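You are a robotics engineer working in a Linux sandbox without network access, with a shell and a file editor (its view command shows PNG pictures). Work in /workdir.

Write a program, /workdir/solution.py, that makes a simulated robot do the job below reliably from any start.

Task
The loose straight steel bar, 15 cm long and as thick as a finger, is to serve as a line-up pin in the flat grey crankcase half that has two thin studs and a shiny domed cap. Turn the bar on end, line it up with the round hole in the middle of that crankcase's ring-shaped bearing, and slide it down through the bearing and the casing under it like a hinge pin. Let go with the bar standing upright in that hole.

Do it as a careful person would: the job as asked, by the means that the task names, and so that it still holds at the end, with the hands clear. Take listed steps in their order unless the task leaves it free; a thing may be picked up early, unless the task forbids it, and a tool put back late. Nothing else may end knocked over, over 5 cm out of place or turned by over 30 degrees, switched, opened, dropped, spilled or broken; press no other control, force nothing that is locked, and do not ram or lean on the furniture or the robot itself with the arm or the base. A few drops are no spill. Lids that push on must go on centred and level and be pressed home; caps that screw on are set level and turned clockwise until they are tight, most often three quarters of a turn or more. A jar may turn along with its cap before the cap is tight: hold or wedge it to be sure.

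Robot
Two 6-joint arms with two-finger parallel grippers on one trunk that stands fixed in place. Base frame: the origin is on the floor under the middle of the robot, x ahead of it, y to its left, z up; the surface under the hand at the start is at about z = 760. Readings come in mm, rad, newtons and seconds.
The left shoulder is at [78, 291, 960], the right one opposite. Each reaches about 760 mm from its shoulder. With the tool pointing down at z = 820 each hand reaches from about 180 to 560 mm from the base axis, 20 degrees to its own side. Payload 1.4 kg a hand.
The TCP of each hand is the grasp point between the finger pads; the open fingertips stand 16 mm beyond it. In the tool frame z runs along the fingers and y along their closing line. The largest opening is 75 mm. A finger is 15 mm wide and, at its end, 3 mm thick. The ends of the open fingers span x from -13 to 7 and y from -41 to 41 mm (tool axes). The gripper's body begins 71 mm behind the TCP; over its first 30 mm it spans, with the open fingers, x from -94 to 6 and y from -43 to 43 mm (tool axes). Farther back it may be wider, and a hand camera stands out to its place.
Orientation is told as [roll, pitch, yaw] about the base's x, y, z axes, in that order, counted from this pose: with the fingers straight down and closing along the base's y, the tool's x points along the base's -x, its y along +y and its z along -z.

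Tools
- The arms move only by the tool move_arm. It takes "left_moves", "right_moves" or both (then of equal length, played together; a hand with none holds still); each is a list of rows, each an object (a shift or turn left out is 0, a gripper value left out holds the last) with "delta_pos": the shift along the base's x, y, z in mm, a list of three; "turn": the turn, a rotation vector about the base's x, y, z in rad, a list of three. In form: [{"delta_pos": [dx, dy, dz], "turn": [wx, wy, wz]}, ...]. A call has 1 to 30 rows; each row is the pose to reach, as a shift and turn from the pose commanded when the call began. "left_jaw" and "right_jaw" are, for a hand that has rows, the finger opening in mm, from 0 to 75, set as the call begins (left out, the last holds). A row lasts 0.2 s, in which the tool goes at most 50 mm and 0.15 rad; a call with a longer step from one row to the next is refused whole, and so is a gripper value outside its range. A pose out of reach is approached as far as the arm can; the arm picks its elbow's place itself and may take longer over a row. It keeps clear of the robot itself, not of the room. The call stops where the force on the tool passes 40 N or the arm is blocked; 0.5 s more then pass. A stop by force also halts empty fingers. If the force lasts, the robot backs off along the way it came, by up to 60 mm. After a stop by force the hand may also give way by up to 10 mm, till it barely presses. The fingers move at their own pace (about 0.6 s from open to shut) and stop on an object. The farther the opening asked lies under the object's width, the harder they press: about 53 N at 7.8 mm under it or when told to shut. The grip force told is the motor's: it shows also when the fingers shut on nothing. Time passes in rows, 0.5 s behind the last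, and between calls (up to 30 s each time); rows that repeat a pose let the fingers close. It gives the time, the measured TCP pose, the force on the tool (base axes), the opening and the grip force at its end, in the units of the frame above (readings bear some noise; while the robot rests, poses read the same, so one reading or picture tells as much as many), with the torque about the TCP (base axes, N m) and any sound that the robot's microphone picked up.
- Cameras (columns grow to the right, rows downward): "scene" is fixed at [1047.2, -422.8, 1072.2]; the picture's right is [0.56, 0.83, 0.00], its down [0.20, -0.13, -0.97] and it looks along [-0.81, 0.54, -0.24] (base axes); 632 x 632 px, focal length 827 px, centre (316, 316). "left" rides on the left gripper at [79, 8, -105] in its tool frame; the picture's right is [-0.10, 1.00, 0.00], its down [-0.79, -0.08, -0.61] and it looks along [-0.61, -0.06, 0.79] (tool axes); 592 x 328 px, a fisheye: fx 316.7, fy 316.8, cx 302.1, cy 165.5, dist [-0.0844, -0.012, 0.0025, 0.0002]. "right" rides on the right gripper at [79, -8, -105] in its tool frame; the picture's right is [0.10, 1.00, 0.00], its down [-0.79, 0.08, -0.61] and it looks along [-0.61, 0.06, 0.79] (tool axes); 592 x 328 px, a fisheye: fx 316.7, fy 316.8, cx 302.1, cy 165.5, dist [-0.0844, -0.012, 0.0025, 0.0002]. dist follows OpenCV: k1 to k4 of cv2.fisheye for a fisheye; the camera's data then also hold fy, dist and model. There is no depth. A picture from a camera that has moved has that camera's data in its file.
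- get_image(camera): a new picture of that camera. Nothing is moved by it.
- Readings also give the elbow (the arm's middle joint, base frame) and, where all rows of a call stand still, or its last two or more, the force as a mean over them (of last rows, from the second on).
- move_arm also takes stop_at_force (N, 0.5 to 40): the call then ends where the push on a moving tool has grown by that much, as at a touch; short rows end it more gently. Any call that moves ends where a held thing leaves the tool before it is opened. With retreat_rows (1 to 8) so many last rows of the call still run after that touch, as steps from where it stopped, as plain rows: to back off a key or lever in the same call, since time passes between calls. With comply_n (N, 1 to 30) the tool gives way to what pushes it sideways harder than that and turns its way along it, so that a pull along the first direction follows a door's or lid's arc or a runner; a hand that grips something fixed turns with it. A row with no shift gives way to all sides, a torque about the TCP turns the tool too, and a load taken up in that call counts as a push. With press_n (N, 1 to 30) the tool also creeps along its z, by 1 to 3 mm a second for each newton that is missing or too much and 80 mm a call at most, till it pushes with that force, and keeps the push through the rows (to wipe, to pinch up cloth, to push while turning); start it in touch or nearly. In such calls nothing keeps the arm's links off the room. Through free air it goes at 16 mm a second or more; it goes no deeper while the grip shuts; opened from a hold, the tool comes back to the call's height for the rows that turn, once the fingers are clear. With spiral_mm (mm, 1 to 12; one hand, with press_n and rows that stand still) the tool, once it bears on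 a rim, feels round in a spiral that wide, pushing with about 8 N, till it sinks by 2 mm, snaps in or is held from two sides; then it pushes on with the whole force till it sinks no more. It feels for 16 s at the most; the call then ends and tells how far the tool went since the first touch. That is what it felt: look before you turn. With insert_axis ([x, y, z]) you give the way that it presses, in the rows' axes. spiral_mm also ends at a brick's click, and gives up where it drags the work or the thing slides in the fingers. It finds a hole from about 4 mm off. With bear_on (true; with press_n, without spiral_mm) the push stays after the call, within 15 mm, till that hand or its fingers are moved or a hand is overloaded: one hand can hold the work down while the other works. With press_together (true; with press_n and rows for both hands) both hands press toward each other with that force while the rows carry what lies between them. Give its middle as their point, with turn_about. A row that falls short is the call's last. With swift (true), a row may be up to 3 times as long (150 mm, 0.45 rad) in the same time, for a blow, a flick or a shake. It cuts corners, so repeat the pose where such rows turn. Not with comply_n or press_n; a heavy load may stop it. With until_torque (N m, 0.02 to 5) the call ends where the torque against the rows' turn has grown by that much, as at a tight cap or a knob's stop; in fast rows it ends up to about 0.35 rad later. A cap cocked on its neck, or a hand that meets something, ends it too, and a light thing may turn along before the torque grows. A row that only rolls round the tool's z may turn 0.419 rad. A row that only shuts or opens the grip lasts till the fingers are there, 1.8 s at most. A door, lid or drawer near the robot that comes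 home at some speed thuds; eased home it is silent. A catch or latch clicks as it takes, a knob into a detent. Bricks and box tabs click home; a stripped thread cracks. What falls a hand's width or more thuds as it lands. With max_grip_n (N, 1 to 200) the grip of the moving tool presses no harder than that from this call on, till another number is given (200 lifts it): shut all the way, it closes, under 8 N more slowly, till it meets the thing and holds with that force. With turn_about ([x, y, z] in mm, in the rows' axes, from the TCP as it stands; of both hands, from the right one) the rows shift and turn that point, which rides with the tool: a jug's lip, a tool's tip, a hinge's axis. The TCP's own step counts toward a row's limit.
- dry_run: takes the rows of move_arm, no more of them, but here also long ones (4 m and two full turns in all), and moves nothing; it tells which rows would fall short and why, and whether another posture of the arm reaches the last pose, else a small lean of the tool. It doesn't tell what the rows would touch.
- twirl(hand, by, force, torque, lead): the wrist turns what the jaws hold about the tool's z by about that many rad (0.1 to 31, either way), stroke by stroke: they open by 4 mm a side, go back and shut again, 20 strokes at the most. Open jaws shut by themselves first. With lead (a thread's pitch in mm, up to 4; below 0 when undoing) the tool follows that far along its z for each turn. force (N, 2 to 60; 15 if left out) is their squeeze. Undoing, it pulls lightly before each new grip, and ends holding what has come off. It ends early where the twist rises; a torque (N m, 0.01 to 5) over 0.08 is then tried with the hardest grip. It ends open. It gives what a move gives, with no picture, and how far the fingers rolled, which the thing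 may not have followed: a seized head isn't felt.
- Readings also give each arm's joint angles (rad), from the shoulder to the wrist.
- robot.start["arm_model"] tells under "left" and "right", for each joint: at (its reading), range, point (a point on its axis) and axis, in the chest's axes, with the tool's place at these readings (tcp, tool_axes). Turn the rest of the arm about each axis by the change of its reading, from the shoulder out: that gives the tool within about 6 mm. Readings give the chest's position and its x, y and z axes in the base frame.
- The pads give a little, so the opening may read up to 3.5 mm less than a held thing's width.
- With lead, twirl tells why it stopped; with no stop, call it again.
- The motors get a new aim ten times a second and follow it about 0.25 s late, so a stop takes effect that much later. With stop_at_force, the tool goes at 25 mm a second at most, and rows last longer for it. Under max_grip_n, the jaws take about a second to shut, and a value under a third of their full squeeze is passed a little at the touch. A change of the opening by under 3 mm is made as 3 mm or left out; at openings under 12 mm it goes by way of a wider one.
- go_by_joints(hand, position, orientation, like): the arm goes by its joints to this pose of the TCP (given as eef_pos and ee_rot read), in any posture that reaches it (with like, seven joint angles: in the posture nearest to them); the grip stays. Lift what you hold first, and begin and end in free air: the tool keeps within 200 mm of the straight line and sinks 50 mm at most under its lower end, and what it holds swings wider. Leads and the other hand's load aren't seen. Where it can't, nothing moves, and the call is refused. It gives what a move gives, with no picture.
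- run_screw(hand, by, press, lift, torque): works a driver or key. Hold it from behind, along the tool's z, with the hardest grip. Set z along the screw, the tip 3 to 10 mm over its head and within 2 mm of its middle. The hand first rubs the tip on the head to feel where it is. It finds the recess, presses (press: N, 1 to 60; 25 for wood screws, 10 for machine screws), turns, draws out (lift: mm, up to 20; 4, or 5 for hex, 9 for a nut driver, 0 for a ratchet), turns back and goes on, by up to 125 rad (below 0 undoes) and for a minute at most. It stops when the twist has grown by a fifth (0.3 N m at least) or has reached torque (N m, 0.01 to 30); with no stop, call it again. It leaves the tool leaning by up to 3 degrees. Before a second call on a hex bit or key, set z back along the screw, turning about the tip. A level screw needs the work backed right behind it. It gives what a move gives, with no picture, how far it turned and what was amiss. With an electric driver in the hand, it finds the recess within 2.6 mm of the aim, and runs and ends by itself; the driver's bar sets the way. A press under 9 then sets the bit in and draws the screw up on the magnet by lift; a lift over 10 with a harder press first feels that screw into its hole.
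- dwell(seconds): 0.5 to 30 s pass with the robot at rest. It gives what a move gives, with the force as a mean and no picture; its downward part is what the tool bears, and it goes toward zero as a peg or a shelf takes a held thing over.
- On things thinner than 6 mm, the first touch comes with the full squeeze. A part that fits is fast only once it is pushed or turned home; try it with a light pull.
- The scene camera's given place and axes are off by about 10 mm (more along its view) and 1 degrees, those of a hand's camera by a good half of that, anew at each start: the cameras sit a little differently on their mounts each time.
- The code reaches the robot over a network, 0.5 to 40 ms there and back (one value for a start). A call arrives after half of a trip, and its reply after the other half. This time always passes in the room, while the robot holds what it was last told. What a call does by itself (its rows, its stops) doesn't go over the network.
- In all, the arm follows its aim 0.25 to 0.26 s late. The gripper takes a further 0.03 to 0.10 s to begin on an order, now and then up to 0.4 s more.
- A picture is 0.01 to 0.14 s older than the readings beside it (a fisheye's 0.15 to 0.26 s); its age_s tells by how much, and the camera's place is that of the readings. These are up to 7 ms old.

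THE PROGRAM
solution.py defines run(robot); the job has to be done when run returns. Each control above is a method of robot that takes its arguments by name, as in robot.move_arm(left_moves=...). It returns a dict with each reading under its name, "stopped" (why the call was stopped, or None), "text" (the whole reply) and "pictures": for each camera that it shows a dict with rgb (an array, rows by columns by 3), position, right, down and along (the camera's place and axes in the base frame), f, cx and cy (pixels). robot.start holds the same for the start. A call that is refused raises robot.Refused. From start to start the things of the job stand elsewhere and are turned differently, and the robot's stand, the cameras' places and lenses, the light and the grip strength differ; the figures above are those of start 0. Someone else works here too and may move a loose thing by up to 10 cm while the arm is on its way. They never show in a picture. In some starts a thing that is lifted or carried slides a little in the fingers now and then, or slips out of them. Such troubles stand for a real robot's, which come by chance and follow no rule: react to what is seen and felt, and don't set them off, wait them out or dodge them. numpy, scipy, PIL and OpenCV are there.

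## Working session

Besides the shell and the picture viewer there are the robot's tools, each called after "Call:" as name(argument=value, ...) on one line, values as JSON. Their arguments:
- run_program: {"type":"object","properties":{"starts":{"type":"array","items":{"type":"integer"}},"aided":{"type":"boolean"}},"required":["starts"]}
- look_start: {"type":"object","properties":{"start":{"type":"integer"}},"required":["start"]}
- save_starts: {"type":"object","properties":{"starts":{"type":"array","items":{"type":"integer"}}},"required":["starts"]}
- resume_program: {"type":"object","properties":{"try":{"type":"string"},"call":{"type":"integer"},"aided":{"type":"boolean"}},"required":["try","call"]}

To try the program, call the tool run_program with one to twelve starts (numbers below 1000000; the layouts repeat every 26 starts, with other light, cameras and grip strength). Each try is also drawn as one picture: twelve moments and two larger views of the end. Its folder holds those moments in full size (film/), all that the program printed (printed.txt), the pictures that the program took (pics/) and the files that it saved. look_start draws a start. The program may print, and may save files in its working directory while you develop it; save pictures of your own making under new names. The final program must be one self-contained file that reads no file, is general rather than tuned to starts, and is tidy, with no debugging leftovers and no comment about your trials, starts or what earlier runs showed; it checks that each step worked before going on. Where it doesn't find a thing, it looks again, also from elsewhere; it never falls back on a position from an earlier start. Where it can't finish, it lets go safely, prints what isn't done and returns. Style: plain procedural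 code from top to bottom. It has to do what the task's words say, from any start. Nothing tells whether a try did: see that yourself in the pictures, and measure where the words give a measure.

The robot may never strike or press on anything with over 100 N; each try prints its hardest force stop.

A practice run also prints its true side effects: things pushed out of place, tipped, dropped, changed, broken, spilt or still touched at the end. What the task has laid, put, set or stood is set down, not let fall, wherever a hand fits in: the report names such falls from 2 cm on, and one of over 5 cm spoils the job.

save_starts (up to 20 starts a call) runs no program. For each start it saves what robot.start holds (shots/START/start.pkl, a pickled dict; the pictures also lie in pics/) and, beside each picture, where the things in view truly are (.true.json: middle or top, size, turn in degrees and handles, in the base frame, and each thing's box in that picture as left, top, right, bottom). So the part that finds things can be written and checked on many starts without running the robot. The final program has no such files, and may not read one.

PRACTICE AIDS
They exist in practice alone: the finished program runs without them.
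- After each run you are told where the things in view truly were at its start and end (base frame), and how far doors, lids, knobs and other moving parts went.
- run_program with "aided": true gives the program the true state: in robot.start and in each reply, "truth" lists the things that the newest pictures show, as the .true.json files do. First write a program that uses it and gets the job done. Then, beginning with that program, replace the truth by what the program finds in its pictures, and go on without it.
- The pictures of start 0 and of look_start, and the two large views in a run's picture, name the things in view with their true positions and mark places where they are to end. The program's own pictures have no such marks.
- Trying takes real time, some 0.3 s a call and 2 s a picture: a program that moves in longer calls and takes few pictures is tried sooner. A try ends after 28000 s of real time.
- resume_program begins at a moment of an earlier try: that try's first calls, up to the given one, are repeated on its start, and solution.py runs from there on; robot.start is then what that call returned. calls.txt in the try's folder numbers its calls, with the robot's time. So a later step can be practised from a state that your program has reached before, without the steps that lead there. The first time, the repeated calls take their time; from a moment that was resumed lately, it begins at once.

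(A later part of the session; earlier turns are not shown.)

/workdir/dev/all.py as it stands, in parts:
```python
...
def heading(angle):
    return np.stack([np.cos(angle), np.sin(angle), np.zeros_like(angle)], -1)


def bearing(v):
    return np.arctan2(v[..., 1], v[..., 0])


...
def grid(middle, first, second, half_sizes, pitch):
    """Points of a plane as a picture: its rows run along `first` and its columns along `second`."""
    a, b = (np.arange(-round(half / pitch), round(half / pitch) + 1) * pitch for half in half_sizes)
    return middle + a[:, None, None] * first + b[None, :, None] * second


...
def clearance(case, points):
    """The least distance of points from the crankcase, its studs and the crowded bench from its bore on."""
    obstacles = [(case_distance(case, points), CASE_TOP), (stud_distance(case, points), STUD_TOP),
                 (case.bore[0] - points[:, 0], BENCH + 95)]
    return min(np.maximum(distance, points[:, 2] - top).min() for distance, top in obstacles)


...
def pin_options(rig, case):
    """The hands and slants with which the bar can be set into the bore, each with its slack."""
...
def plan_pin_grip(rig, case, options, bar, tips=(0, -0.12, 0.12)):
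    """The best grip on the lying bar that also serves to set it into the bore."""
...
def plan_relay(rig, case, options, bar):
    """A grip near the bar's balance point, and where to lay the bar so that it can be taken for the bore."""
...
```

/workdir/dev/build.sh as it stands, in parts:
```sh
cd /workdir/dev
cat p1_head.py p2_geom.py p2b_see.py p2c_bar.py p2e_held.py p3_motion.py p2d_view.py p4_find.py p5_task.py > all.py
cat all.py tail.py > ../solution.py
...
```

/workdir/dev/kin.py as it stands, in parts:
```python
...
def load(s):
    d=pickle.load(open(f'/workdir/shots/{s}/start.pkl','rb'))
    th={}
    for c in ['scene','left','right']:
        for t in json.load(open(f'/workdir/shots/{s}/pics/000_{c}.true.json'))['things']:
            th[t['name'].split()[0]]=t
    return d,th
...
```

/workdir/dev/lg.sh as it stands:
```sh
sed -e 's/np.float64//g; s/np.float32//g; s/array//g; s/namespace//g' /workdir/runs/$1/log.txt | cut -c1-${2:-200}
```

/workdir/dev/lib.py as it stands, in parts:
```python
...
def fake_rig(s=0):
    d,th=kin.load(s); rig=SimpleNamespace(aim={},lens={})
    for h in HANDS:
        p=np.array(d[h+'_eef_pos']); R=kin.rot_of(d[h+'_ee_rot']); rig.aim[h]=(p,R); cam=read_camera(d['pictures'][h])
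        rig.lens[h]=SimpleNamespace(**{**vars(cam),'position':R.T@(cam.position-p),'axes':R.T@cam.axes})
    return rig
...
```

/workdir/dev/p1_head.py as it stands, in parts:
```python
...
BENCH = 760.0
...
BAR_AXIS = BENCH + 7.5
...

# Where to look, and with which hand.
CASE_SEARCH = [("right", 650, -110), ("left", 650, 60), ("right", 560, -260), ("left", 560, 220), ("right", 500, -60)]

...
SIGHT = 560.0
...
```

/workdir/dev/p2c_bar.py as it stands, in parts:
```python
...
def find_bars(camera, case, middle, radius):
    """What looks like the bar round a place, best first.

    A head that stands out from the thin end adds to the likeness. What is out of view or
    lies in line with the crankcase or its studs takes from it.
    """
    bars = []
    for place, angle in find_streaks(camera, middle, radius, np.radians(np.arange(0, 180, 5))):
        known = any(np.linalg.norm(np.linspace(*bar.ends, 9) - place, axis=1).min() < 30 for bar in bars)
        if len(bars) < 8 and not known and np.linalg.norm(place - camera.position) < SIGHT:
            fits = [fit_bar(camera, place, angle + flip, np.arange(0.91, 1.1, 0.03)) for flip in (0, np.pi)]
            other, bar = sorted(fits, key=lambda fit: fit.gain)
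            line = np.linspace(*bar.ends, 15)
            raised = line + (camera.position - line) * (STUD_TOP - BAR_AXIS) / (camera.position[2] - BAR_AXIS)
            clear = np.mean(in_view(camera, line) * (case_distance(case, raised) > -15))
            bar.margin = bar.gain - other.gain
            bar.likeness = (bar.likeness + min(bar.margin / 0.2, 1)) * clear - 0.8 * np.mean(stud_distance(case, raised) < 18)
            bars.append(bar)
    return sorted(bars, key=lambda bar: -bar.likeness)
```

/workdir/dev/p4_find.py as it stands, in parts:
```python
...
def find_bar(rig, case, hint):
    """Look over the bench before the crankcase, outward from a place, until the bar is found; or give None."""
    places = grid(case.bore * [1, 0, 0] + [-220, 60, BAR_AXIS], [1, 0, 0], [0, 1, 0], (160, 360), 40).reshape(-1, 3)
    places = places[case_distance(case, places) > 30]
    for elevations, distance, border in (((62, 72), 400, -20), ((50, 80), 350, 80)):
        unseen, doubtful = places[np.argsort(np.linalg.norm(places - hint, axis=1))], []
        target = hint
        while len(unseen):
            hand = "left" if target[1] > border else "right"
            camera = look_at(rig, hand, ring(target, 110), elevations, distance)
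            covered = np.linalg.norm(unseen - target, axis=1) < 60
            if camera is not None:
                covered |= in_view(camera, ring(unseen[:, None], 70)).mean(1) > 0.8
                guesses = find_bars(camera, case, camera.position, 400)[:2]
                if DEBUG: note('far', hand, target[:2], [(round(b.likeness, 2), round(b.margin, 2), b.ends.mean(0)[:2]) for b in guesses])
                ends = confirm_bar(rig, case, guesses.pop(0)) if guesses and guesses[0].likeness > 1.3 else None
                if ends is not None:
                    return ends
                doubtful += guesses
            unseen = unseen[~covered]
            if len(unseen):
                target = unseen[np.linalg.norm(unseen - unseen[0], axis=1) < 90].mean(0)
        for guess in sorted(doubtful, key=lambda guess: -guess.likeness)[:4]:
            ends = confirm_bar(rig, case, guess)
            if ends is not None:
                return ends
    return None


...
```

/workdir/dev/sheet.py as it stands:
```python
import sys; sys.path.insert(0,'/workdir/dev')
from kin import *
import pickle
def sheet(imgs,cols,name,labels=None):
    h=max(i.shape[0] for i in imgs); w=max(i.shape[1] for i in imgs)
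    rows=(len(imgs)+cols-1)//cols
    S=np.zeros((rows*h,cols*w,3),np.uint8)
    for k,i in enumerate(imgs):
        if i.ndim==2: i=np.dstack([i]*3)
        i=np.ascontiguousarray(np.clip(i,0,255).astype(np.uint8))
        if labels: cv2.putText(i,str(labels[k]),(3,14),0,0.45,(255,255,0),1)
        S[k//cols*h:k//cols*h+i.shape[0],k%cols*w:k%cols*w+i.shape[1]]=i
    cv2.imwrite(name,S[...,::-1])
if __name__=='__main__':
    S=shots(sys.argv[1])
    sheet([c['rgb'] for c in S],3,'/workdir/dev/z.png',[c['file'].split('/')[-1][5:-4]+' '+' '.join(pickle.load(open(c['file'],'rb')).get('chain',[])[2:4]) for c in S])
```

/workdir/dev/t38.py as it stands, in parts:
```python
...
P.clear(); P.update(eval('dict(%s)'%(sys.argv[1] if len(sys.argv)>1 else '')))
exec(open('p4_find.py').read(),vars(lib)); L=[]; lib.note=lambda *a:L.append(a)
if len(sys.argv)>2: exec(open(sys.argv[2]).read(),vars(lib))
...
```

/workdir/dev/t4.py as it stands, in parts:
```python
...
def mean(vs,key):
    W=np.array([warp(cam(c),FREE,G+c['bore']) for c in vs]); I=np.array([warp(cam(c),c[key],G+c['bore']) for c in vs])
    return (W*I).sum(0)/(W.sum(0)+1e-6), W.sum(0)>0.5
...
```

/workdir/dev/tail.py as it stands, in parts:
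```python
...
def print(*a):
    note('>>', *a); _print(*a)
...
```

```bash
cd /workdir/dev; sh lg.sh 017_start56 170 | grep -n "" | sed -n '18,50p;165,200p'
```

```text
18:  | 9 25.3 l 14 d[14.2, -104.4, -4.2] 72.0 p[285.7, 107.7, 896.0] F[3.3, -2.5, -0.1] w55.0 0.0  
19:  | 10 26.8 l 5 d[0.0, 0.0, -65.0] 0.0 p[286.2, 105.6, 835.6] F[0.4, -0.5, 2.5] w55.0 0.0  
20:  # shot 4 left ['track_bar', 'hover', 'stand_bar'] [([287.0, 124.0, 769.0], 128.0, 3, [759.0, 779.0])]
21:track ((2.16), (1.49), [[7.0, -1.0], [10.0, 1.0]])
22:  | 12 28.2 l 3 d[8.0, 2.3, -27.1] 1.6 p[292.6, 109.6, 808.0] F[-3.2, 1.5, 0.8] w55.0 0.0  
23:  | 13 29.1 l 2 d[1.6, -1.7, 0.5] 0.0 p[294.2, 107.9, 807.2] F[-3.8, 2.7, 0.6] w55.0 0.0  
24:  | 14 30.0 l 2 d[-0.0, -0.0, -14.0] 0.0 p[296.6, 105.9, 796.5] F[1.5, -1.8, 1.4] w55.0 0.0  
25:  | 15 30.8 l 1 d[-1.5, 1.2, -5.0] 0.0 p[295.1, 107.0, 791.9] F[0.0, 0.7, 1.9] w55.0 0.0  
26:  | 16 31.5 l 1 d[-0.6, 0.5, -4.0] 0.0 p[294.0, 107.9, 787.9] F[-2.5, 1.9, 1.7] w55.0 0.2  
27:  | 17 32.2 l 1 d[0.1, -0.0, -4.0] 0.0 p[293.9, 107.6, 783.8] F[-0.7, 0.1, 2.1] w55.0 0.1  
28:  | 18 32.9 l 1 d[0.2, 0.2, -4.0] 0.0 p[293.4, 107.6, 779.5] F[-0.2, -0.3, 1.2] w55.0 0.1  
29:  | 19 33.7 l 1 d[0.5, 0.2, -4.0] 0.0 p[293.9, 107.9, 776.7] F[-1.1, 0.6, 5.4] w54.7 0.0  
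30:  | 20 34.4 l 1 d[0.2, -0.0, -4.0] 0.0 p[293.8, 107.7, 776.5] F[-1.8, 1.9, 6.3] w54.7 0.0  
31:  | 21 35.1 l 1 d[0.0, 0.0, -5.0] 0.0 p[294.0, 108.0, 776.2] F[-2.5, 2.2, 9.5] w54.7 0.0  
32:  | 22 37.1 l 5 d[0.0, 0.0, 0.0] 0.0 p[291.5, 104.8, 775.6] F[-0.2, -0.7, 8.2] w10.3 55.1  
33:  | 23 38.8 l 6 d[0.0, 0.0, 50.0] 0.0 p[288.5, 110.8, 806.9] F[-0.5, -0.6, -2.1] w10.3 55.0  
34:>> Laying the bar so that it can be taken by its thin end.
35:  | 24 40.5 l 5 d[15.3, -1.6, 3.6] 11.3 p[308.1, 106.3, 818.2] F[-0.4, 0.7, -0.1] w0.0 38.5 stopped in row 5 (left hand): the held thing left the tool; the commanded pose
36:  | 25 42.3 l 5 d[0.0, 0.0, 0.0] 0.0 p[308.2, 106.5, 818.1] F[1.4, -0.4, -0.3] w40.1 0.0  
37:  | 26 43.6 l 4 d[0.0, 0.0, 60.0] 0.0 p[306.8, 107.4, 872.7] F[0.1, -0.4, -1.7] w40.1 0.0  
38:look left 44.64302857109943 0.56 [ 302.94  236.49 1035.41]
39:  | 27 44.8 l 3 d[0.0, 0.0, 21.8] 0.0 p[306.3, 108.5, 896.3] F[0.9, -0.2, -2.0] w40.1 0.1  
40:  | 28 47.1 l 9 d[-5.2, 130.2, 135.4] 31.7 p[302.5, 235.2, 1034.0] F[0.0, -1.4, -1.4] w0.0 42.2  
41:  # shot 5 left ['look_at', 'find_bar', 'stand_bar'] [([297.0, 122.0, 769.0], 128.0, 40, [756.0, 783.0])]
42:far left [306.8 107.4] [((3.13), (0.21), ([287.77, 120.79])), ((0.28), (0.01), ([550.54, 258.6 ]))]
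43:look left 56.0 1.16 [280.51 206.36 902.67]
44:  | 30 52.5 l 16 d[-22.4, -30.1, -132.7] 71.6 p[279.8, 209.3, 902.9] F[-1.9, 1.5, 0.6] w0.0 41.7  
45:  # shot 6 left ['look_at', 'confirm_bar', 'find_bar'] [([297.0, 122.0, 769.0], 128.0, 40, [756.0, 783.0])]
46:close [((3.13), (0.25), ([287.59, 112.02]), (128.0)), ((-0.17), (0.01), ([320.75,  53.74]), (-1.0))]
47:(hand='left', station=66.0, facing=-1, slant=0, tip=0, opening=55.0, merit=0.45000000000000007) [[320.97 173.86 767.5 ] [294.92  26.14 767.5 ]]
48:  | 32 57.5 l 14 d[12.6, -101.5, -4.2] 71.2 p[294.3, 105.4, 895.6] F[3.0, -2.3, 0.3] w54.7 0.0  
49:  | 33 59.0 l 5 d[0.0, 0.0, -65.0] 0.0 p[294.5, 104.7, 836.8] F[0.3, -0.7, 1.5] w54.7 0.0  
50:  # shot 7 left ['track_bar', 'hover', 'stand_bar'] [([297.0, 122.0, 769.0], 128.0, 40, [756.0, 783.0])]
165:  | 117 209.2 l 8 d[47.1, -40.2, -130.9] 14.6 p[356.9, 188.7, 906.8] F[-2.0, 1.4, 0.0] w0.0 38.7  
166:  # shot 19 left ['look_at', 'confirm_bar', 'find_bar'] [([315.0, 96.0, 769.0], -98.0, 11, [758.0, 780.0])]
167:close [((2.95), (0.23), ([308.1 ,  91.65]), (-100.0)), ((1.64), (0.04), ([315.93,  62.02]), (180.0))]
168:(hand='left', station=120.0, facing=1, slant=(0.3490658503988659), tip=0, opening=55.0, merit=(0.25)) None
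169:  | 119 212.9 l 11 d[-57.5, -141.0, -6.7] 54.9 p[300.9, 46.7, 899.8] F[-1.6, 3.9, -0.3] w55.0 0.1  
170:  | 120 214.4 l 5 d[0.0, 0.0, -65.0] 0.0 p[302.7, 43.4, 839.5] F[-0.1, 0.3, 1.9] w55.0 0.1  
171:  | 121 215.4 l 2 d[-3.1, 0.2, -6.7] 0.0 p[300.1, 44.0, 832.5] F[0.4, 1.1, 1.5] w55.0 0.1  
172:  # shot 20 left ['track_bar', 'hover', 'stand_bar'] [([315.0, 96.0, 769.0], -98.0, 11, [758.0, 780.0])]
173:track ((2.34), (1.9), [[8.0, -4.0], [7.0, -4.0]])
174:  | 123 216.7 l 3 d[7.0, -4.6, -24.7] 0.9 p[304.4, 40.5, 805.1] F[-3.0, 3.8, 0.9] w55.0 0.1  
175:  | 124 217.7 l 2 d[2.7, -1.1, 2.7] 0.0 p[306.9, 38.6, 806.6] F[-2.9, 3.5, 0.7] w55.0 0.0  
176:  | 125 218.6 l 2 d[0.1, 0.5, -14.0] 0.0 p[307.8, 37.4, 794.6] F[0.1, -0.5, 2.0] w55.0 0.1  
177:  | 126 219.3 l 1 d[-0.4, 1.2, -4.0] 0.0 p[307.4, 37.4, 790.3] F[1.6, -3.1, 1.5] w55.0 0.0  
178:  | 127 220.1 l 1 d[-0.2, 1.2, -4.0] 0.0 p[306.1, 39.8, 786.1] F[-2.5, 3.2, 2.7] w55.0 0.0  
179:  | 128 220.8 l 1 d[0.6, -0.2, -4.0] 0.0 p[306.2, 40.3, 782.3] F[-2.6, 3.7, 1.9] w55.0 0.1  
180:  | 129 221.5 l 1 d[0.5, -0.5, -4.0] 0.0 p[306.5, 40.6, 778.9] F[-2.0, 2.5, 4.2] w55.0 0.1  
181:  | 130 222.2 l 1 d[0.3, -0.7, -4.0] 0.0 p[306.6, 40.4, 778.8] F[-3.2, 4.5, 3.3] w55.0 0.2  
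182:  | 131 223.0 l 1 d[0.0, 0.0, -5.0] 0.0 p[306.6, 40.3, 778.5] F[-3.8, 3.9, 5.6] w55.0 0.1  
183:  | 132 224.9 l 5 d[0.0, 0.0, 0.0] 0.0 p[303.9, 40.8, 777.9] F[-0.6, -0.9, 4.9] w10.1 54.7  
184:  | 133 226.6 l 6 d[0.0, 0.0, 50.0] 0.0 p[304.8, 41.3, 804.1] F[-0.6, 0.1, -4.4] w10.1 54.7  
185:watch right [-162.96 -117.96] [46.   42.05] [97.33 84.88] 1.09 [[4.0, 158.0, 39.0, 108.0], [-6.0, 112.0, 77.0, 94.0]]
186:  | 134 228.1 l 4 d[0.0, 0.0, 44.8] 0.0 p[306.4, 40.8, 852.7] F[-0.2, -0.3, -1.9] w0.0 42.1 stopped in row 4 (left hand): the held thing left the tool; the commanded pose
187:>> The bar has left the fingers; looking for it again.
188:look left 44.0 0.94 [ 277.74   81.03 1063.17]
189:  | 135 229.5 l 4 d[0.0, 0.0, 47.3] 0.0 p[303.8, 43.2, 894.5] F[0.4, -0.7, -1.9] w0.0 42.0  ['heard: thud']
190:  | 136 232.8 l 14 d[-28.7, 40.2, 163.2] 53.5 p[277.6, 80.3, 1059.6] F[0.6, -4.4, 1.6] w0.0 42.5  
191:  # shot 21 left ['look_at', 'find_bar', 'stand_bar'] [([205.0, 116.0, 53.0], 43.0, 22, [39.0, 68.0])]
192:far left [308.1   91.65] [((0.85), (0.05), ([155.76, 149.57])), ((0.29), (0.02), ([154.38, -17.87]))]
193:look right 45.0 1.01 [ 375.94 -180.98 1035.56]
194:  | 138 239.7 l 24 d[12.3, 269.0, -113.2] 114.0 p[289.6, 350.0, 953.5] F[0.3, -1.0, 1.8] w0.0 42.5  
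195:  | 139 243.1 r 14 d[85.9, 169.0, 85.6] 62.3 p[376.7, -180.7, 1035.8] F[-2.4, -3.5, -2.5] w0.0 42.1  
196:  # shot 22 right ['look_at', 'find_bar', 'stand_bar'] [([205.0, 116.0, 53.0], 43.0, 22, [39.0, 68.0])]
197:far right [380.38 -53.33] [((0.1), (0.04), ([ 663.31, -206.07])), ((0.08), (0.03), ([ 659.08, -232.79]))]
198:look left 41.0 0.37 [ 252.98  380.63 1021.85]
199:  | 141 248.1 r 14 d[-85.9, -169.0, -85.6] 62.3 p[292.7, -348.6, 951.1] F[3.7, 0.2, 0.5] w0.0 42.2  
200:  | 142 250.0 l 7 d[-37.0, 30.6, 71.9] 21.6 p[251.4, 380.5, 1020.2] F[0.2, 0.3, -1.7] w0.0 42.7  
```

```bash
cd /workdir/dev; sh lg.sh 017_start67 170 | grep -B5 -A3 "held thing left"; grep -l "held thing left" /workdir/runs/*/log.txt
```

```text
  | 17 31.4 l 1 d[-0.1, -0.2, -4.0] 0.0 p[429.2, 67.9, 783.3] F[-4.0, 1.5, 2.6] w54.5 0.1  
  | 18 32.1 l 1 d[0.1, -0.3, -4.0] 0.0 p[430.1, 67.2, 778.8] F[0.3, -0.3, 1.9] w54.5 0.0  
  | 19 32.9 l 1 d[-0.4, 0.1, -4.0] 0.0 p[430.1, 66.7, 778.3] F[1.4, -1.6, 3.7] w54.4 0.1  
  | 20 33.6 l 1 d[0.0, 0.0, -5.0] 0.0 p[430.2, 66.7, 778.0] F[-0.4, -0.7, 5.8] w54.4 0.2  
  | 21 35.6 l 5 d[0.0, 0.0, 0.0] 0.0 p[431.9, 64.2, 777.5] F[1.0, -1.1, 4.4] w10.3 51.2  
  | 22 37.2 l 6 d[0.0, 0.0, 50.0] 0.0 p[424.5, 69.1, 807.0] F[-0.9, -0.1, -1.9] w0.0 38.3 stopped in row 6 (left hand): the held thing left the tool; the commanded pose i
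>> The bar isn't in the hand; looking for it again.
look left 41.0 0.61 [ 314.77  -18.26 1035.85]
  | 23 39.0 l 6 d[0.0, 0.0, 93.0] 0.0 p[421.6, 71.2, 890.9] F[-0.6, 0.7, -2.0] w0.0 38.2  
--
  | 71 122.2 r 1 d[0.1, -0.2, -4.0] 0.0 p[412.6, -68.7, 781.9] F[0.4, -0.2, 1.0] w55.3 0.0  
  | 72 122.9 r 1 d[0.5, -0.0, -4.0] 0.0 p[412.7, -68.2, 778.4] F[0.7, -0.9, 2.5] w55.3 0.1  
  | 73 123.7 r 1 d[0.4, -0.3, -4.0] 0.0 p[412.9, -68.5, 778.2] F[-0.7, -2.3, 3.9] w55.3 0.8  
  | 74 124.4 r 1 d[0.0, 0.0, -5.0] 0.0 p[412.9, -68.7, 777.7] F[-2.6, -2.7, 6.6] w55.3 0.9  
  | 75 126.4 r 5 d[0.0, 0.0, 0.0] 0.0 p[408.5, -69.0, 777.0] F[-4.2, -2.0, 5.3] w10.4 51.1  
  | 76 128.5 r 6 d[0.0, 0.0, 50.0] 0.0 p[408.6, -71.5, 807.9] F[0.4, -0.2, -0.9] w0.0 39.7 stopped in row 6 (right hand): the held thing left the tool; the commanded pose
>> The bar isn't in the hand; looking for it again.
look right 45.0 0.86 [ 400.1   -75.31 1062.45]
  | 77 130.3 r 6 d[0.0, 0.0, 92.1] 0.0 p[406.5, -72.3, 894.4] F[-0.2, -0.9, -2.7] w0.0 39.4  
--
  | 163 289.6 r 1 d[0.1, -0.0, -4.0] 0.0 p[408.5, -68.7, 778.7] F[-0.5, -0.8, 4.6] w55.3 0.3  
  | 164 290.3 r 1 d[0.0, 0.0, -5.0] 0.0 p[408.2, -68.4, 778.4] F[-1.9, -1.6, 6.1] w55.3 0.1  
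  | 165 292.3 r 5 d[0.0, 0.0, 0.0] 0.0 p[400.2, -69.2, 777.3] F[-2.8, -1.7, 6.4] w10.3 50.8  
  | 166 294.0 r 6 d[0.0, 0.0, 50.0] 0.0 p[399.9, -72.4, 805.6] F[-0.1, 0.2, -2.5] w10.3 50.8  
watch left [128.44  78.44] [52.   43.93] [67.45 82.86] 1.63 [[-35.0, 136.0, 16.0, 110.0], [-13.0, 90.0, -62.0, 101.0]]
  | 167 295.7 r 4 d[0.0, 0.0, 45.3] 0.0 p[402.9, -71.0, 852.3] F[0.0, -0.8, 0.3] w0.0 39.6 stopped in row 3 (right hand): the held thing left the tool; the commanded pose
>> The bar has left the fingers; looking for it again.
look right 45.0 0.85 [ 407.9   -85.71 1062.45]
  | 168 297.1 r 4 d[0.0, 0.0, 47.7] 0.0 p[400.2, -71.8, 893.1] F[0.1, -0.8, -2.0] w0.0 39.0  
/workdir/runs/010_start28/log.txt
/workdir/runs/010_start30/log.txt
/workdir/runs/010_start38/log.txt
/workdir/runs/010_start42/log.txt
/workdir/runs/012_start28/log.txt
/workdir/runs/013_start24/log.txt
/workdir/runs/014_start11/log.txt
/workdir/runs/014_start6/log.txt
/workdir/runs/015_start14/log.txt
/workdir/runs/017_start56/log.txt
/workdir/runs/017_start67/log.txt
```

```bash
cd /workdir/dev; cat > t39.py <<'E'
import re,glob,sys
import numpy as np
for f in sorted(glob.glob('/workdir/runs/*/log.txt')):
    L=open(f).read().split('\n')
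    for i,l in enumerate(L):
        if 'held thing left' in l:
            shot=lambda r:next((re.findall(r'\[\((\[.*?\]), (-?[\d.]+)',L[j]) for j in r if '# shot' in L[j] and re.findall(r'\[\((\[.*?\])',L[j])),None)
            a=shot(range(i,-1,-1)); b=shot(range(i,len(L)))
            g=next(j for j in range(i-1,-1,-1) if 'd[0.0, 0.0, 0.0]' in L[j] and ' | ' in L[j])
            t=float(l.split()[2])-float(L[g].split()[2]); p=re.findall(r' p(\[.*?\])',l)[0]
            print(f.split('/')[3],'t=%.1f'%t,p,a,b)
E
python3 t39.py; ls /workdir/runs | wc -l; ls /workdir/runs | tail -50 | tr '\n' ' '; cat /workdir/shots/4/pics/*scene*.true.json | python3 -c "
import json,sys
d=json.load(sys.stdin)
for t in (d if isinstance(d,list) else d.get('things',d)): print(str(t)[:200])" | head -30
```

```text
010_start28 t=1.7 [401.6, 85.2, 805.0] [('[413.0, 75.0, 766.0]', '-40.0')] [('[405.0, 82.0, 766.0]', '-36.0')]
010_start28 t=2.9 [351.0, 76.6, 852.0] [('[391.0, 107.0, 766.0]', '-135.0')] None
010_start30 t=3.6 [334.7, 147.4, 818.2] [('[287.0, 124.0, 769.0]', '128.0')] [('[334.0, 172.0, 767.0]', '151.0')]
010_start30 t=4.7 [334.3, 188.0, 812.6] [('[334.0, 172.0, 767.0]', '151.0')] [('[321.0, 162.0, 767.0]', '172.0')]
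010_start38 t=2.9 [394.0, 51.0, 851.4] [('[378.0, 2.0, 767.0]', '68.0')] None
010_start42 t=2.1 [357.1, 98.2, 810.3] [('[369.0, 143.0, 769.0]', '-98.0')] [('[361.0, 146.0, 769.0]', '-96.0')]
010_start42 t=1.6 [350.2, 101.5, 810.8] [('[361.0, 146.0, 769.0]', '-96.0')] [('[384.0, 141.0, 767.0]', '-100.0')]
012_start28 t=3.1 [472.6, 105.9, 821.8] [('[461.0, 104.0, 769.0]', '-37.0')] [('[499.0, 152.0, 766.0]', '-40.0')]
012_start28 t=1.7 [495.2, 165.2, 804.0] [('[499.0, 152.0, 766.0]', '-40.0')] [('[495.0, 164.0, 767.0]', '-44.0')]
013_start24 t=1.9 [289.5, 66.2, 808.5] [('[301.0, 109.0, 769.0]', '-103.0')] [('[302.0, 110.0, 769.0]', '-102.0')]
014_start11 t=1.7 [385.5, 81.6, 806.1] [('[431.0, 37.0, 766.0]', '142.0')] [('[429.0, 35.0, 766.0]', '141.0')]
014_start6 t=1.8 [456.1, 321.6, 804.8] [('[450.0, 328.0, 769.0]', '152.0')] [('[444.0, 328.0, 769.0]', '151.0')]
014_start6 t=2.1 [449.3, 322.3, 803.9] [('[444.0, 328.0, 769.0]', '151.0')] [('[435.0, 329.0, 769.0]', '150.0')]
014_start6 t=7.7 [450.4, 154.6, 912.1] [('[431.0, 252.0, 769.0]', '-121.0')] [('[480.0, 80.0, 766.0]', '-140.0')]
015_start14 t=2.2 [382.3, 368.5, 799.9] [('[337.0, 339.0, 766.0]', '33.0')] [('[320.0, 367.0, 767.0]', '31.0')]
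017_start56 t=3.4 [308.1, 106.3, 818.2] [('[287.0, 124.0, 769.0]', '128.0')] [('[297.0, 122.0, 769.0]', '128.0')]
017_start56 t=3.2 [306.4, 40.8, 852.7] [('[315.0, 96.0, 769.0]', '-98.0')] [('[205.0, 116.0, 53.0]', '43.0')]
017_start67 t=1.6 [424.5, 69.1, 807.0] [('[417.0, 72.0, 769.0]', '-166.0')] [('[406.0, 70.0, 769.0]', '-164.0')]
017_start67 t=2.1 [408.6, -71.5, 807.9] [('[405.0, -26.0, 769.0]', '-79.0')] [('[397.0, -32.0, 769.0]', '-76.0')]
017_start67 t=3.4 [402.9, -71.0, 852.3] [('[402.0, -29.0, 769.0]', '-77.0')] [('[399.0, -40.0, 769.0]', '-76.0')]
74
010_start34 010_start35 010_start38 010_start40 010_start41 010_start42 010_start48 011_start35 012_start0 012_start28 013_start12 013_start14 013_start15 013_start16 013_start19 013_start20 013_start21 013_start24 013_start25 013_start7 013_start8 013_start9 014_start1 014_start10 014_start11 014_start2 014_start22 014_start3 014_start30 014_start35 014_start38 014_start4 014_start42 014_start6 015_start0 015_start12 015_start14 015_start19 015_start20 015_start8 016_start0 016_start12 016_start15 016_start19 016_start20 016_start8 017_start53 017_start56 017_start61 017_start67 {'name': 'extension bar', 'centre': [287.0, 124.0, 769.0], 'size': [150.0, 18.0, 19.0], 'yaw': 128.0, 'tilt': 3, 'foot_top_z': [759.0, 779.0], 'box': [251, 463, 316, 563]}
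{'name': 'stator seat on the outer side of the flywheel side', 'top': [607.0, -57.0, 777.0], 'size': [98.0, 98.0], 'yaw': -90.0}
{'name': 'domed hub cap', 'centre': [602.0, -162.0, 798.0], 'size': [56.0, 56.0, 41.0], 'yaw': -90.0, 'tilt': 0, 'foot_top_z': [778.0, 819.0], 'box': [111, 325, 154, 341]}
{'name': 'flywheel side crankcase', 'centre': [580.0, -100.0, 789.0], 'size': [312.0, 293.0, 58.0], 'yaw': -90.0, 'tilt': 0, 'foot_top_z': [760.0, 818.0], 'box': [0, 305, 213, 439]}
{'name': 'steel strap', 'centre': [677.0, -169.0, 819.0], 'size': [144.0, 23.0, 2.0], 'yaw': -45.0, 'tilt': 0, 'foot_top_z': [818.0, 820.0], 'box': [70, 307, 105, 338]}
{'name': 'gear cluster', 'centre': [630.0, 200.0, 805.0], 'size': [40.0, 39.0, 90.0], 'yaw': -90.0, 'tilt': 0, 'foot_top_z': [760.0, 850.0]}
```

View /workdir/runs/017_start56/film.png

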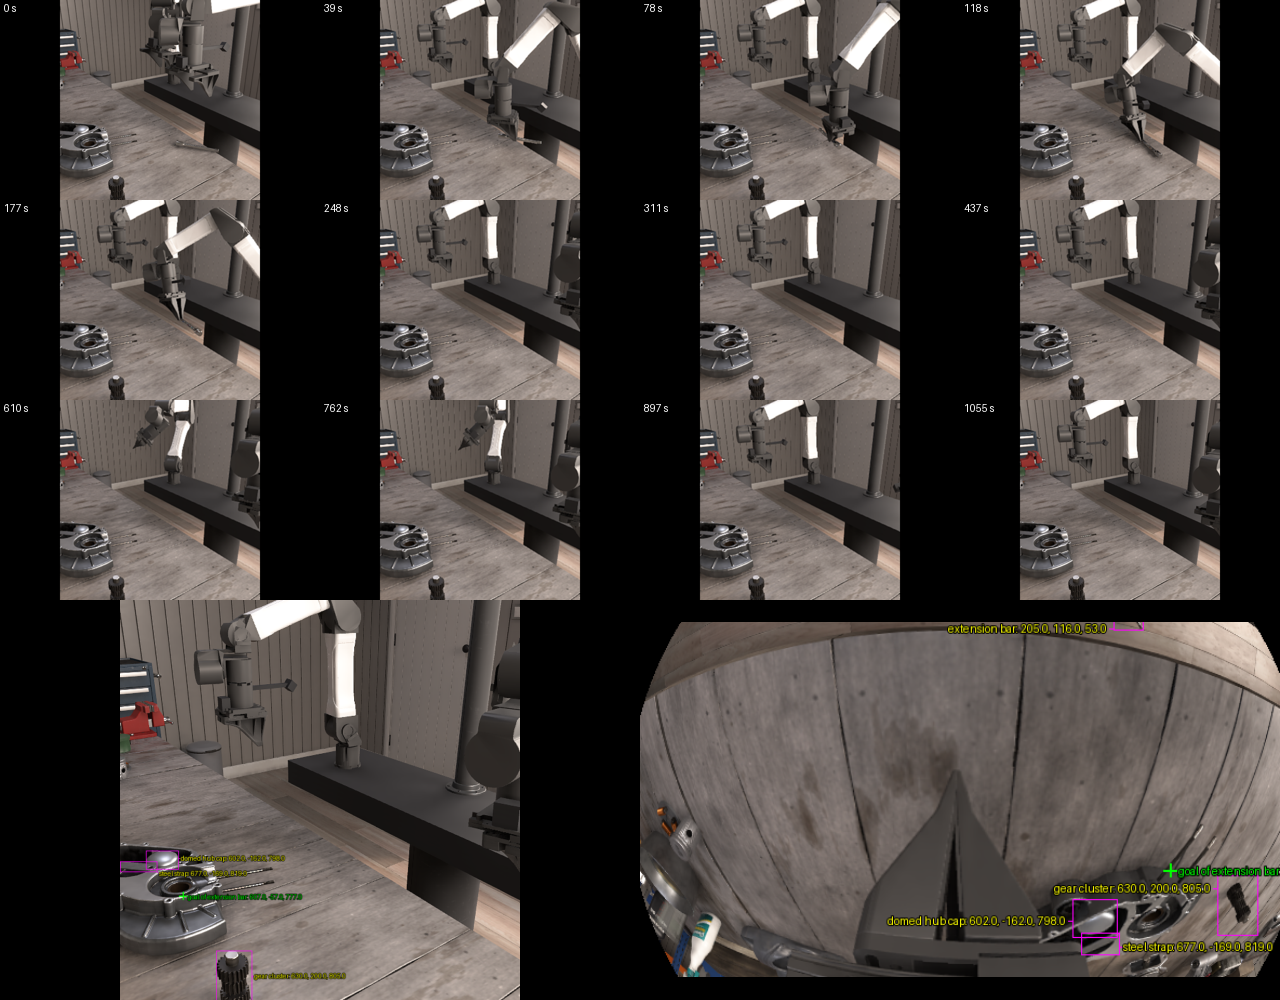

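```bash
cd /workdir/dev; sh lg.sh 017_start56 150 | sed -n '190,2000p' | grep "^close\|^track\|^>>\|^(hand" | grep -B3 -A2 "^(hand" | head -70
```

```text
close [((2.38), (0.01), ([401.74, 746.26]), (-72.0)), ((1.97), (0.05), ([370.39, 727.32]), (108.0))]
close [((2.29), (0.02), ([303.9 , 701.36]), (109.0)), ((2.26), (0.12), ([365.26, 730.24]), (109.0))]
close [((2.5), (0.27), ([385.82, 735.32]), (112.0)), ((2.49), (0.02), ([322.12, 700.21]), (108.0))]
(hand='left', station=66.0, facing=1, slant=-0.2, tip=0.2, opening=55.0, merit=0.36000000000000004) [[431.21 324.95 767.5 ] [356.21 195.05 767.5 ]]
track ((2.17), (1.71), [[-8.0, 0.0], [3.0, 4.0]])
>> The bar isn't in the hand; looking for it again.
--
close [((2.55), (0.02), ([311.72, 698.71]), (108.0)), ((2.33), (0.02), ([411.41, 753.7 ]), (-72.0))]
close [((2.14), (0.05), ([315.38, 712.94]), (109.0)), ((2.13), (0.01), ([286.77, 701.08]), (-70.0))]
close [((2.57), (0.15), ([365.75, 730.93]), (108.0)), ((2.37), (0.03), ([311.77, 696.1 ]), (109.0))]
(hand='left', station=45, facing=1, slant=0, tip=0.2, opening=55.0, merit=0.3375000000000001) [[391.21 324.95 767.5 ] [316.21 195.05 767.5 ]]
track ((1.55), (0.92), [[-16.0, -14.0], [-24.0, -17.0]])
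track ((1.07), (0.85), [[7.0, 1.0], [20.0, 6.0]])
--
close [((2.37), (0.01), ([331.64, 702.07]), (-72.0)), ((1.82), (0.0), ([409.9 , 705.77]), (-72.0))]
close [((2.51), (0.03), ([334.24, 709.12]), (-72.0)), ((2.05), (0.02), ([437.35, 746.21]), (-72.0))]
close [((2.54), (0.02), ([423.47, 738.47]), (-72.0)), ((2.09), (0.07), ([316.92, 703.66]), (-71.0))]
(hand='left', station=120.0, facing=1, slant=(0.3490658503988659), tip=0, opening=55.0, merit=(0.104530994115684)) None
track ((2.24), (1.49), [[-25.0, -1.0], [-25.0, -1.0]])
track ((2.09), (1.61), [[-4.0, -9.0], [-4.0, -9.0]])
--
close [((0.71), (0.05), ([ 305.37, -318.86]), (176.0)), ((-0.14), (0.08), ([ 175.03, -368.84]), (-90.0))]
close [((2.62), (0.12), ([336.03, 702.48]), (108.0)), ((2.47), (0.02), ([416.43, 734.35]), (-72.0))]
close [((2.55), (0.04), ([331.13, 689.99]), (108.0)), ((2.37), (0.02), ([427.71, 748.  ]), (-72.0))]
(hand='left', station=66.0, facing=1, slant=0, tip=0, opening=55.0, merit=(0.45000000000000007)) [[326.73 333.86 767.5 ] [300.69 186.14 767.5 ]]
>> The bar isn't in the hand; looking for it again.
close [((2.55), (0.06), ([405.13, 713.15]), (-72.0)), ((1.81), (0.0), ([352.71, 702.01]), (109.0))]
--
close [((2.39), (0.01), ([419.25, 740.48]), (-72.0)), ((2.36), (0.1), ([334.72, 710.19]), (108.0))]
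close [((2.41), (0.01), ([419.68, 743.09]), (-72.0)), ((1.77), (0.08), ([381.31, 712.66]), (103.0))]
close [((2.53), (0.19), ([349.66, 694.56]), (-69.0)), ((2.27), (0.0), ([400.87, 743.37]), (-71.0))]
(hand='left', station=120.0, facing=1, slant=(0.3490658503988659), tip=0, opening=55.0, merit=(0.1253140198323186)) None
track ((2.32), (1.43), [[-41.0, -12.0], [-48.0, -14.0]])
>> The bar isn't in the hand; looking for it again.
```

```bash
cd /workdir/dev; cat lib.py; cat t36.py | head -20
```

```text
import sys; sys.path.insert(0,'/workdir/dev')
import kin, pickle, glob, time
from sheet import sheet
note=print; DEBUG=True; P=eval(open('/workdir/dev/params.txt').read())
for f in ('p1_head','p2_geom','p2b_see','p2c_bar','p2e_held','p2d_view'):
    try: exec(compile(open(f'/workdir/dev/{f}.py').read(),f,'exec'))
    except FileNotFoundError: pass
np.set_printoptions(precision=1,suppress=True,linewidth=170)
def chain(c): return pickle.load(open(c['file'],'rb')).get('chain',[])
def thing(c,name):
    for t in c['truth'] or []:
        if t['name'].startswith(name): return t
def bore_of(c):
    t=thing(c,'stator')
    if t: return np.array(t['top'][:2]+[760.])
    t=thing(c,'domed')
    if t: return np.array(t['centre'])*[1,1,0]+[5,105,760]
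def cam_of(c,last=None):
    cam=read_camera(c); h=c['name']; L=last or c['last']
    if h!='scene':
        p=np.array(L[h+'_eef_pos']); R=kin.rot_of(L[h+'_ee_rot'])
        lens=SimpleNamespace(**{**vars(cam),'position':R.T@(cam.position-p),'axes':R.T@cam.axes})
        cam.free=free_pixels(lens,L[h+'_width'])
    cam.rgb=c['rgb']
    return cam
def fake_rig(s=0):
    d,th=kin.load(s); rig=SimpleNamespace(aim={},lens={})
    for h in HANDS:
        p=np.array(d[h+'_eef_pos']); R=kin.rot_of(d[h+'_ee_rot']); rig.aim[h]=(p,R); cam=read_camera(d['pictures'][h])
        rig.lens[h]=SimpleNamespace(**{**vars(cam),'position':R.T@(cam.position-p),'axes':R.T@cam.axes})
    return rig
def bench(*kinds):
    D=[d for d in pickle.load(open('/workdir/dev/bench2.pkl','rb')) if d['kind'] in kinds]
    for d in D: d['cam'].shade=d['cam'].shade.astype(np.float32); d['cam'].free=d['cam'].free.astype(np.float32)
    return D
from lib import *
import lib
for f in ('p3_motion','p4_find','p5_task'): exec(open(f+'.py').read(),vars(lib))
lib.note=lambda *a:None
src=open('p2d_view.py').read()
rig=fake_rig(0)
rng=np.random.default_rng(0)
for W in (5,):
  exec(src.replace('5 * effort',f'{W} * effort'),vars(lib)); print('W',W)
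  for x,y in product((607,657,707),(-7,-57,-107)):
    case=SimpleNamespace(bore=np.array([x,y,760.])+np.r_[rng.normal(0,6,2),0],yaw=0.)
    row=[]
    for hand in HANDS:
        room=min(slack(hand,*lib.pin_pose(hand,case,np.radians(17),h)) for h in (0,CARRY))
        if room<0.05: row.append(f'{hand}: -'); continue
        v=lib.plan_watch_of(rig,hand,case)
        if v is None: row.append(f'{hand}: none'); continue
        o=OTHER[hand]; a0,a1=[wrist_state(o,*u)[0] for u in v]
        path=[(v[0][0]+(v[1][0]-v[0][0])*t,lib.wrist_rotation(a0+(a1-a0)*t)) for t in np.linspace(0,1,25)]
        pp,RR=np.array([u[0] for u in path]),np.array([u[1] for u in path])
```

```bash
cd /workdir/dev; sh lg.sh 017_start56 120 | sed -n '190,2000p' | grep -B1 "^track" | head -4; python3 - <<'E'
import pickle,glob,cv2,numpy as np
fs=sorted(glob.glob('/workdir/runs/017_start56/shot_*.pkl'),key=lambda f:int(f.split('_')[-2]))
ims=[]
for i,f in enumerate(fs):
    d=pickle.load(open(f,'rb'))
    if 'track_bar' in d['chain'] and i>21:
        for g in (fs[i-1],f):
            d=pickle.load(open(g,'rb')); ims.append(d['reply']['pictures'][d['cam']]['rgb'])
        break
cv2.imwrite('/workdir/dev/o.png',np.hstack(ims)[...,::-1])
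E
```

```text
  # shot 30 left ['track_bar', 'hover', 'stand_bar'] [([205.0, 116.0, 53.0], 43.0, 22, [39.0, 68.0])]
track ((2.17), (1.71), [[-8.0, 0.0], [3.0, 4.0]])
--
  # shot 73 left ['track_bar', 'hover', 'stand_bar'] [([205.0, 116.0, 53.0], 43.0, 22, [39.0, 68.0])]
```

View /workdir/dev/o.png

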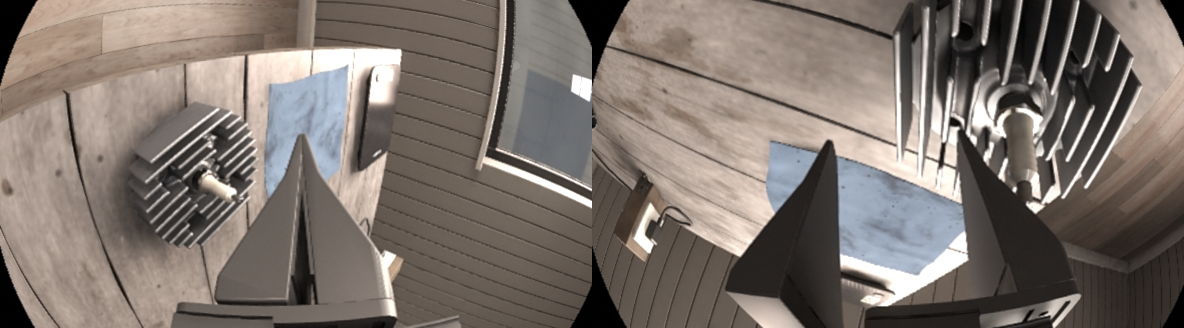

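```bash
cd /workdir/dev; python3 - <<'E'
import json,glob,collections,numpy as np
T=collections.defaultdict(list)
for d in glob.glob('/workdir/shots/*'):
    th={}
    for f in glob.glob(d+'/pics/*.true.json'):
        j=json.load(open(f)); j=j if isinstance(j,list) else j.get('things',j)
        for t in j: th[t['name']]=t
    st=[t for n,t in th.items() if n.startswith('stator')]
    if not st: continue
    b=np.array(st[0]['top'])
    for n,t in th.items():
        c=np.array(t.get('centre',t.get('top'))); T[n].append([c[0]-b[0],c[1]-b[1],c[1]])
import pickle
for f in glob.glob('/workdir/runs/017_start56/shot_*.pkl'):
    for t in pickle.load(open(f,'rb'))['reply'].get('truth') or []:
        c=np.array(t.get('centre',t.get('top')))
        if not t['name'].startswith('ext'): T['56:'+t['name']+str(t.get('size'))]=[[c[0]-607,c[1]+57,c[1]]]
for n,v in T.items():
    v=np.array(v); print(n[:70],len(v),v.min(0),v.max(0))
E
```

```text
extension bar 24 [-331.    7.  -50.] [-117.  280.  271.]
stator seat on the outer side of the flywheel side 24 [   0.    0. -107.] [ 0.  0. -7.]
gear cluster 21 [ 23. 257. 150.] [ 23. 257. 250.]
domed hub cap 19 [  -5. -105. -212.] [  -5. -105. -112.]
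flywheel side crankcase 17 [ -27.  -43. -150.] [-27. -43. -50.]
steel strap 12 [  70. -112. -219.] [  70. -112. -119.]
spark plug 1 [-257.  757.  750.] [-257.  757.  750.]
cylinder head 1 [-257.  757.  750.] [-257.  757.  750.]
56:gear cluster[40.0, 39.0, 90.0] 1 [ 23. 257. 200.] [ 23. 257. 200.]
56:domed hub cap[56.0, 56.0, 41.0] 1 [  -5. -105. -162.] [  -5. -105. -162.]
56:spark plug[24.0, 20.0, 74.0] 1 [-246.  751.  694.] [-246.  751.  694.]
56:cylinder head[128.0, 128.0, 44.0] 1 [-246.  751.  694.] [-246.  751.  694.]
56:steel strap[144.0, 23.0, 2.0] 1 [  70. -112. -169.] [  70. -112. -169.]
56:flywheel side crankcase[312.0, 293.0, 58.0] 1 [ -27.  -43. -100.] [ -27.  -43. -100.]
56:stator seat on the outer side of the flywheel side[98.0, 98.0] 1 [  0.   0. -57.] [  0.   0. -57.]
56:blue shop ragNone 1 [-223.  984.  927.] [-223.  984.  927.]
56:kitchen scale tare buttonNone 1 [-303. 1172. 1115.] [-303. 1172. 1115.]
56:lever rollerNone 1 [260. 167. 110.] [260. 167. 110.]
56:selector wheelNone 1 [271. 127.  70.] [271. 127.  70.]
56:roller leverNone 1 [274. 174. 117.] [274. 174. 117.]
56:gear selector[122.0, 72.0, 57.0] 1 [276. 129.  72.] [276. 129.  72.]
56:wire brush[247.0, 20.0, 30.0] 1 [ 187. -357. -414.] [ 187. -357. -414.]
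56:kitchen scale[170.0, 220.0, 18.0] 1 [-217. 1227. 1170.] [-217. 1227. 1170.]
```

```bash
cd /workdir/dev; python3 - <<'E'
def rep(f,a,b):
    s=open(f).read(); assert s.count(a)==1,(f,a,s.count(a)); open(f,'w').write(s.replace(a,b))
rep('p1_head.py','''# Where to look, and with which hand.
''','''# The clear part of the bench, from its near edge up to the crankcase: its middle about the bore, and its half sizes.
CLEAR_MIDDLE, CLEAR_SIZES = np.array([-220.0, 120.0, BAR_AXIS - BENCH]), np.array([160.0, 360.0])
# Where to look for the crankcase, and with which hand.
''')
rep('p2c_bar.py','''        if len(bars) < 8 and not known and np.linalg.norm(place - camera.position) < SIGHT:
''','''        within = np.all(abs(place - case.bore - CLEAR_MIDDLE)[:2] < CLEAR_SIZES + 80)
        if len(bars) < 8 and within and not known and np.linalg.norm(place - camera.position) < SIGHT:
''')
rep('p2c_bar.py','''"""What looks like the bar round a place, best first.''','''"""What looks like the bar round a place on the clear part of the bench, best first.''')
rep('p4_find.py','''grid(case.bore * [1, 0, 0] + [-220, 60, BAR_AXIS], [1, 0, 0], [0, 1, 0], (160, 360), 40)''','''grid(case.bore + CLEAR_MIDDLE, [1, 0, 0], [0, 1, 0], CLEAR_SIZES, 40)''')
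E
cat > t40.py <<'E'
from lib import *
import lib
for f in ('p3_motion','p4_find','p5_task'): exec(open(f+'.py').read(),vars(lib))
lib.note=lambda *a:None
rig=fake_rig(0); rig.misses=[]
rng=np.random.default_rng(0)
for x,y in product((607,657,707),(-7,-107)):
    case=SimpleNamespace(bore=np.array([x,y,760.]),yaw=0.)
    opt=lib.pin_options(rig,case); print('bore',x,y,[(o[0],round(o[2],2)) for o in opt])
    for k in range(8):
        m=case.bore+[rng.uniform(-330,-130),rng.uniform(10,380),7.5]; bar=m+np.outer([.5,-.5],heading(np.float64(rng.uniform(0,6.28))))*150
        if lib.clearance(case,np.linspace(*bar,5))<15: continue
        g=lib.plan_pin_grip(rig,case,opt,bar)
        s=''
        if g.merit<0.03:
            r,spot=lib.plan_relay(rig,case,opt,bar)
            s='NONE' if r is None else f'{r.hand} f{r.facing} m{r.merit:.2f} -> {(spot.mean(0)-case.bore)[:2]} {np.degrees(bearing(spot[0]-spot[1])):.0f} pin {lib.plan_pin_grip(rig,case,opt,spot).merit:.2f}'
        print('  ',(m-case.bore)[:2],f'{np.degrees(bearing(bar[0]-bar[1])):.0f}',g.hand,f'{g.merit:.2f}',s)
E
python3 t40.py | grep "bore\|->\|NONE"
```

```text
bore 607 -7 [('left', np.float64(0.96)), ('left', np.float64(0.79)), ('right', np.float64(0.98)), ('right', np.float64(0.77))]
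   [-202.6  109.8] 15 left -0.05 left f-1 m0.41 -> [-190.  107.] 40 pin 0.25
   [-326.7  310.9] -32 left -0.60 left f-1 m0.45 -> [-310.  267.] 80 pin 0.25
   [-143.   311.9] 1 right -1.02 left f-1 m0.45 -> [-150.  267.] 60 pin 0.25
   [-270.1  166.4] 10 left -0.26 left f-1 m0.45 -> [-270.  147.] 60 pin 0.25
bore 607 -107 [('left', np.float64(0.45)), ('left', np.float64(0.63)), ('right', np.float64(0.88)), ('right', np.float64(0.67))]
   [-206.9  152. ] -1 right -0.08 left f-1 m0.45 -> [-190.  167.] 40 pin 0.25
   [-133.8  263.7] -126 left -0.04 left f-1 m0.45 -> [-150.  247.] 40 pin 0.25
   [-232.8  339.1] -24 left -0.78 left f-1 m0.45 -> [-230.  327.] 40 pin 0.25
   [-211.1  135. ] 141 right 0.02 left f1 m0.45 -> [-230.  127.] 40 pin 0.25
   [-151.9   94. ] -136 left -0.07 left f1 m0.32 -> [-190.   87.] -120 pin 0.25
bore 657 -7 [('left', np.float64(0.55)), ('left', np.float64(0.73)), ('right', np.float64(0.61)), ('right', np.float64(0.79))]
   [-282.1  334.3] 21 right -0.47 left f-1 m0.45 -> [-270.  267.] 60 pin 0.25
   [-262.8   65.6] 162 right -0.36 left f1 m0.45 -> [-270.   67.] 40 pin 0.25
   [-170.7   95.3] 19 left -0.11 left f-1 m0.37 -> [-190.  107.] 40 pin 0.25
   [-308.9  242.8] -26 left -0.68 left f-1 m0.45 -> [-310.  227.] 80 pin 0.25
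bore 657 -107 [('left', np.float64(0.24)), ('right', np.float64(0.96)), ('right', np.float64(0.79))]
   [-241.9  363.2] 180 left -0.01 left f1 m0.45 -> [-230.  367.] 60 pin 0.21
   [-245.   239.5] -2 right 0.00 left f-1 m0.45 -> [-230.  167.] -20 pin 0.25
   [-230.5  205.8] -77 left -0.05 left f-1 m0.45 -> [-230.  167.] -20 pin 0.25
   [-144.5  368.1] 5 right -0.73 left f-1 m0.42 -> [-150.  367.] 60 pin 0.21
   [-157.3  373. ] -16 left -0.90 left f-1 m0.45 -> [-150.  367.] 60 pin 0.21
bore 707 -7 [('left', np.float64(0.12)), ('left', np.float64(0.3)), ('right', np.float64(0.18)), ('right', np.float64(0.36))]
   [-165.5  187.6] 84 left 0.00 left f-1 m0.45 -> [-190.  187.] 60 pin 0.22
   [-222.2  173.8] -25 right -0.59 left f-1 m0.45 -> [-230.  187.] 60 pin 0.22
   [-324.3  276.1] 6 right -0.30 left f-1 m0.45 -> [-310.  267.] 80 pin 0.22
   [-178.4  199.7] -26 left -0.84 left f-1 m0.42 -> [-190.  187.] 60 pin 0.22
   [-316.8  321.3] 24 right -0.40 left f-1 m0.45 -> [-310.  267.] 80 pin 0.22
bore 707 -107 [('right', np.float64(0.51)), ('right', np.float64(0.7))]
   [-217.6  105.8] 87 right -0.03 right f-1 m0.39 -> [-270.  127.] -40 pin 0.25
   [-152.4   93.6] 45 right -0.82 right f-1 m0.21 -> [-230.    7.] 100 pin 0.25
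   [-272.3  226.9] -161 right -1.73 left f1 m0.45 -> [-310.   87.] 100 pin 0.24
   [-168.1  217.4] 104 right -0.30 left f1 m0.39 -> [-270.   87.] 100 pin 0.24
   [-247.4  312.7] -135 right -2.74 left f1 m0.45 -> [-310.   87.] 100 pin 0.24
   [-138.2  146.7] -161 right -2.38 left f1 m0.33 -> [-270.   87.] 100 pin 0.24
   [-211.2  323.9] 52 right -1.09 left f-1 m0.42 -> [-270.  127.] -40 pin 0.25
```

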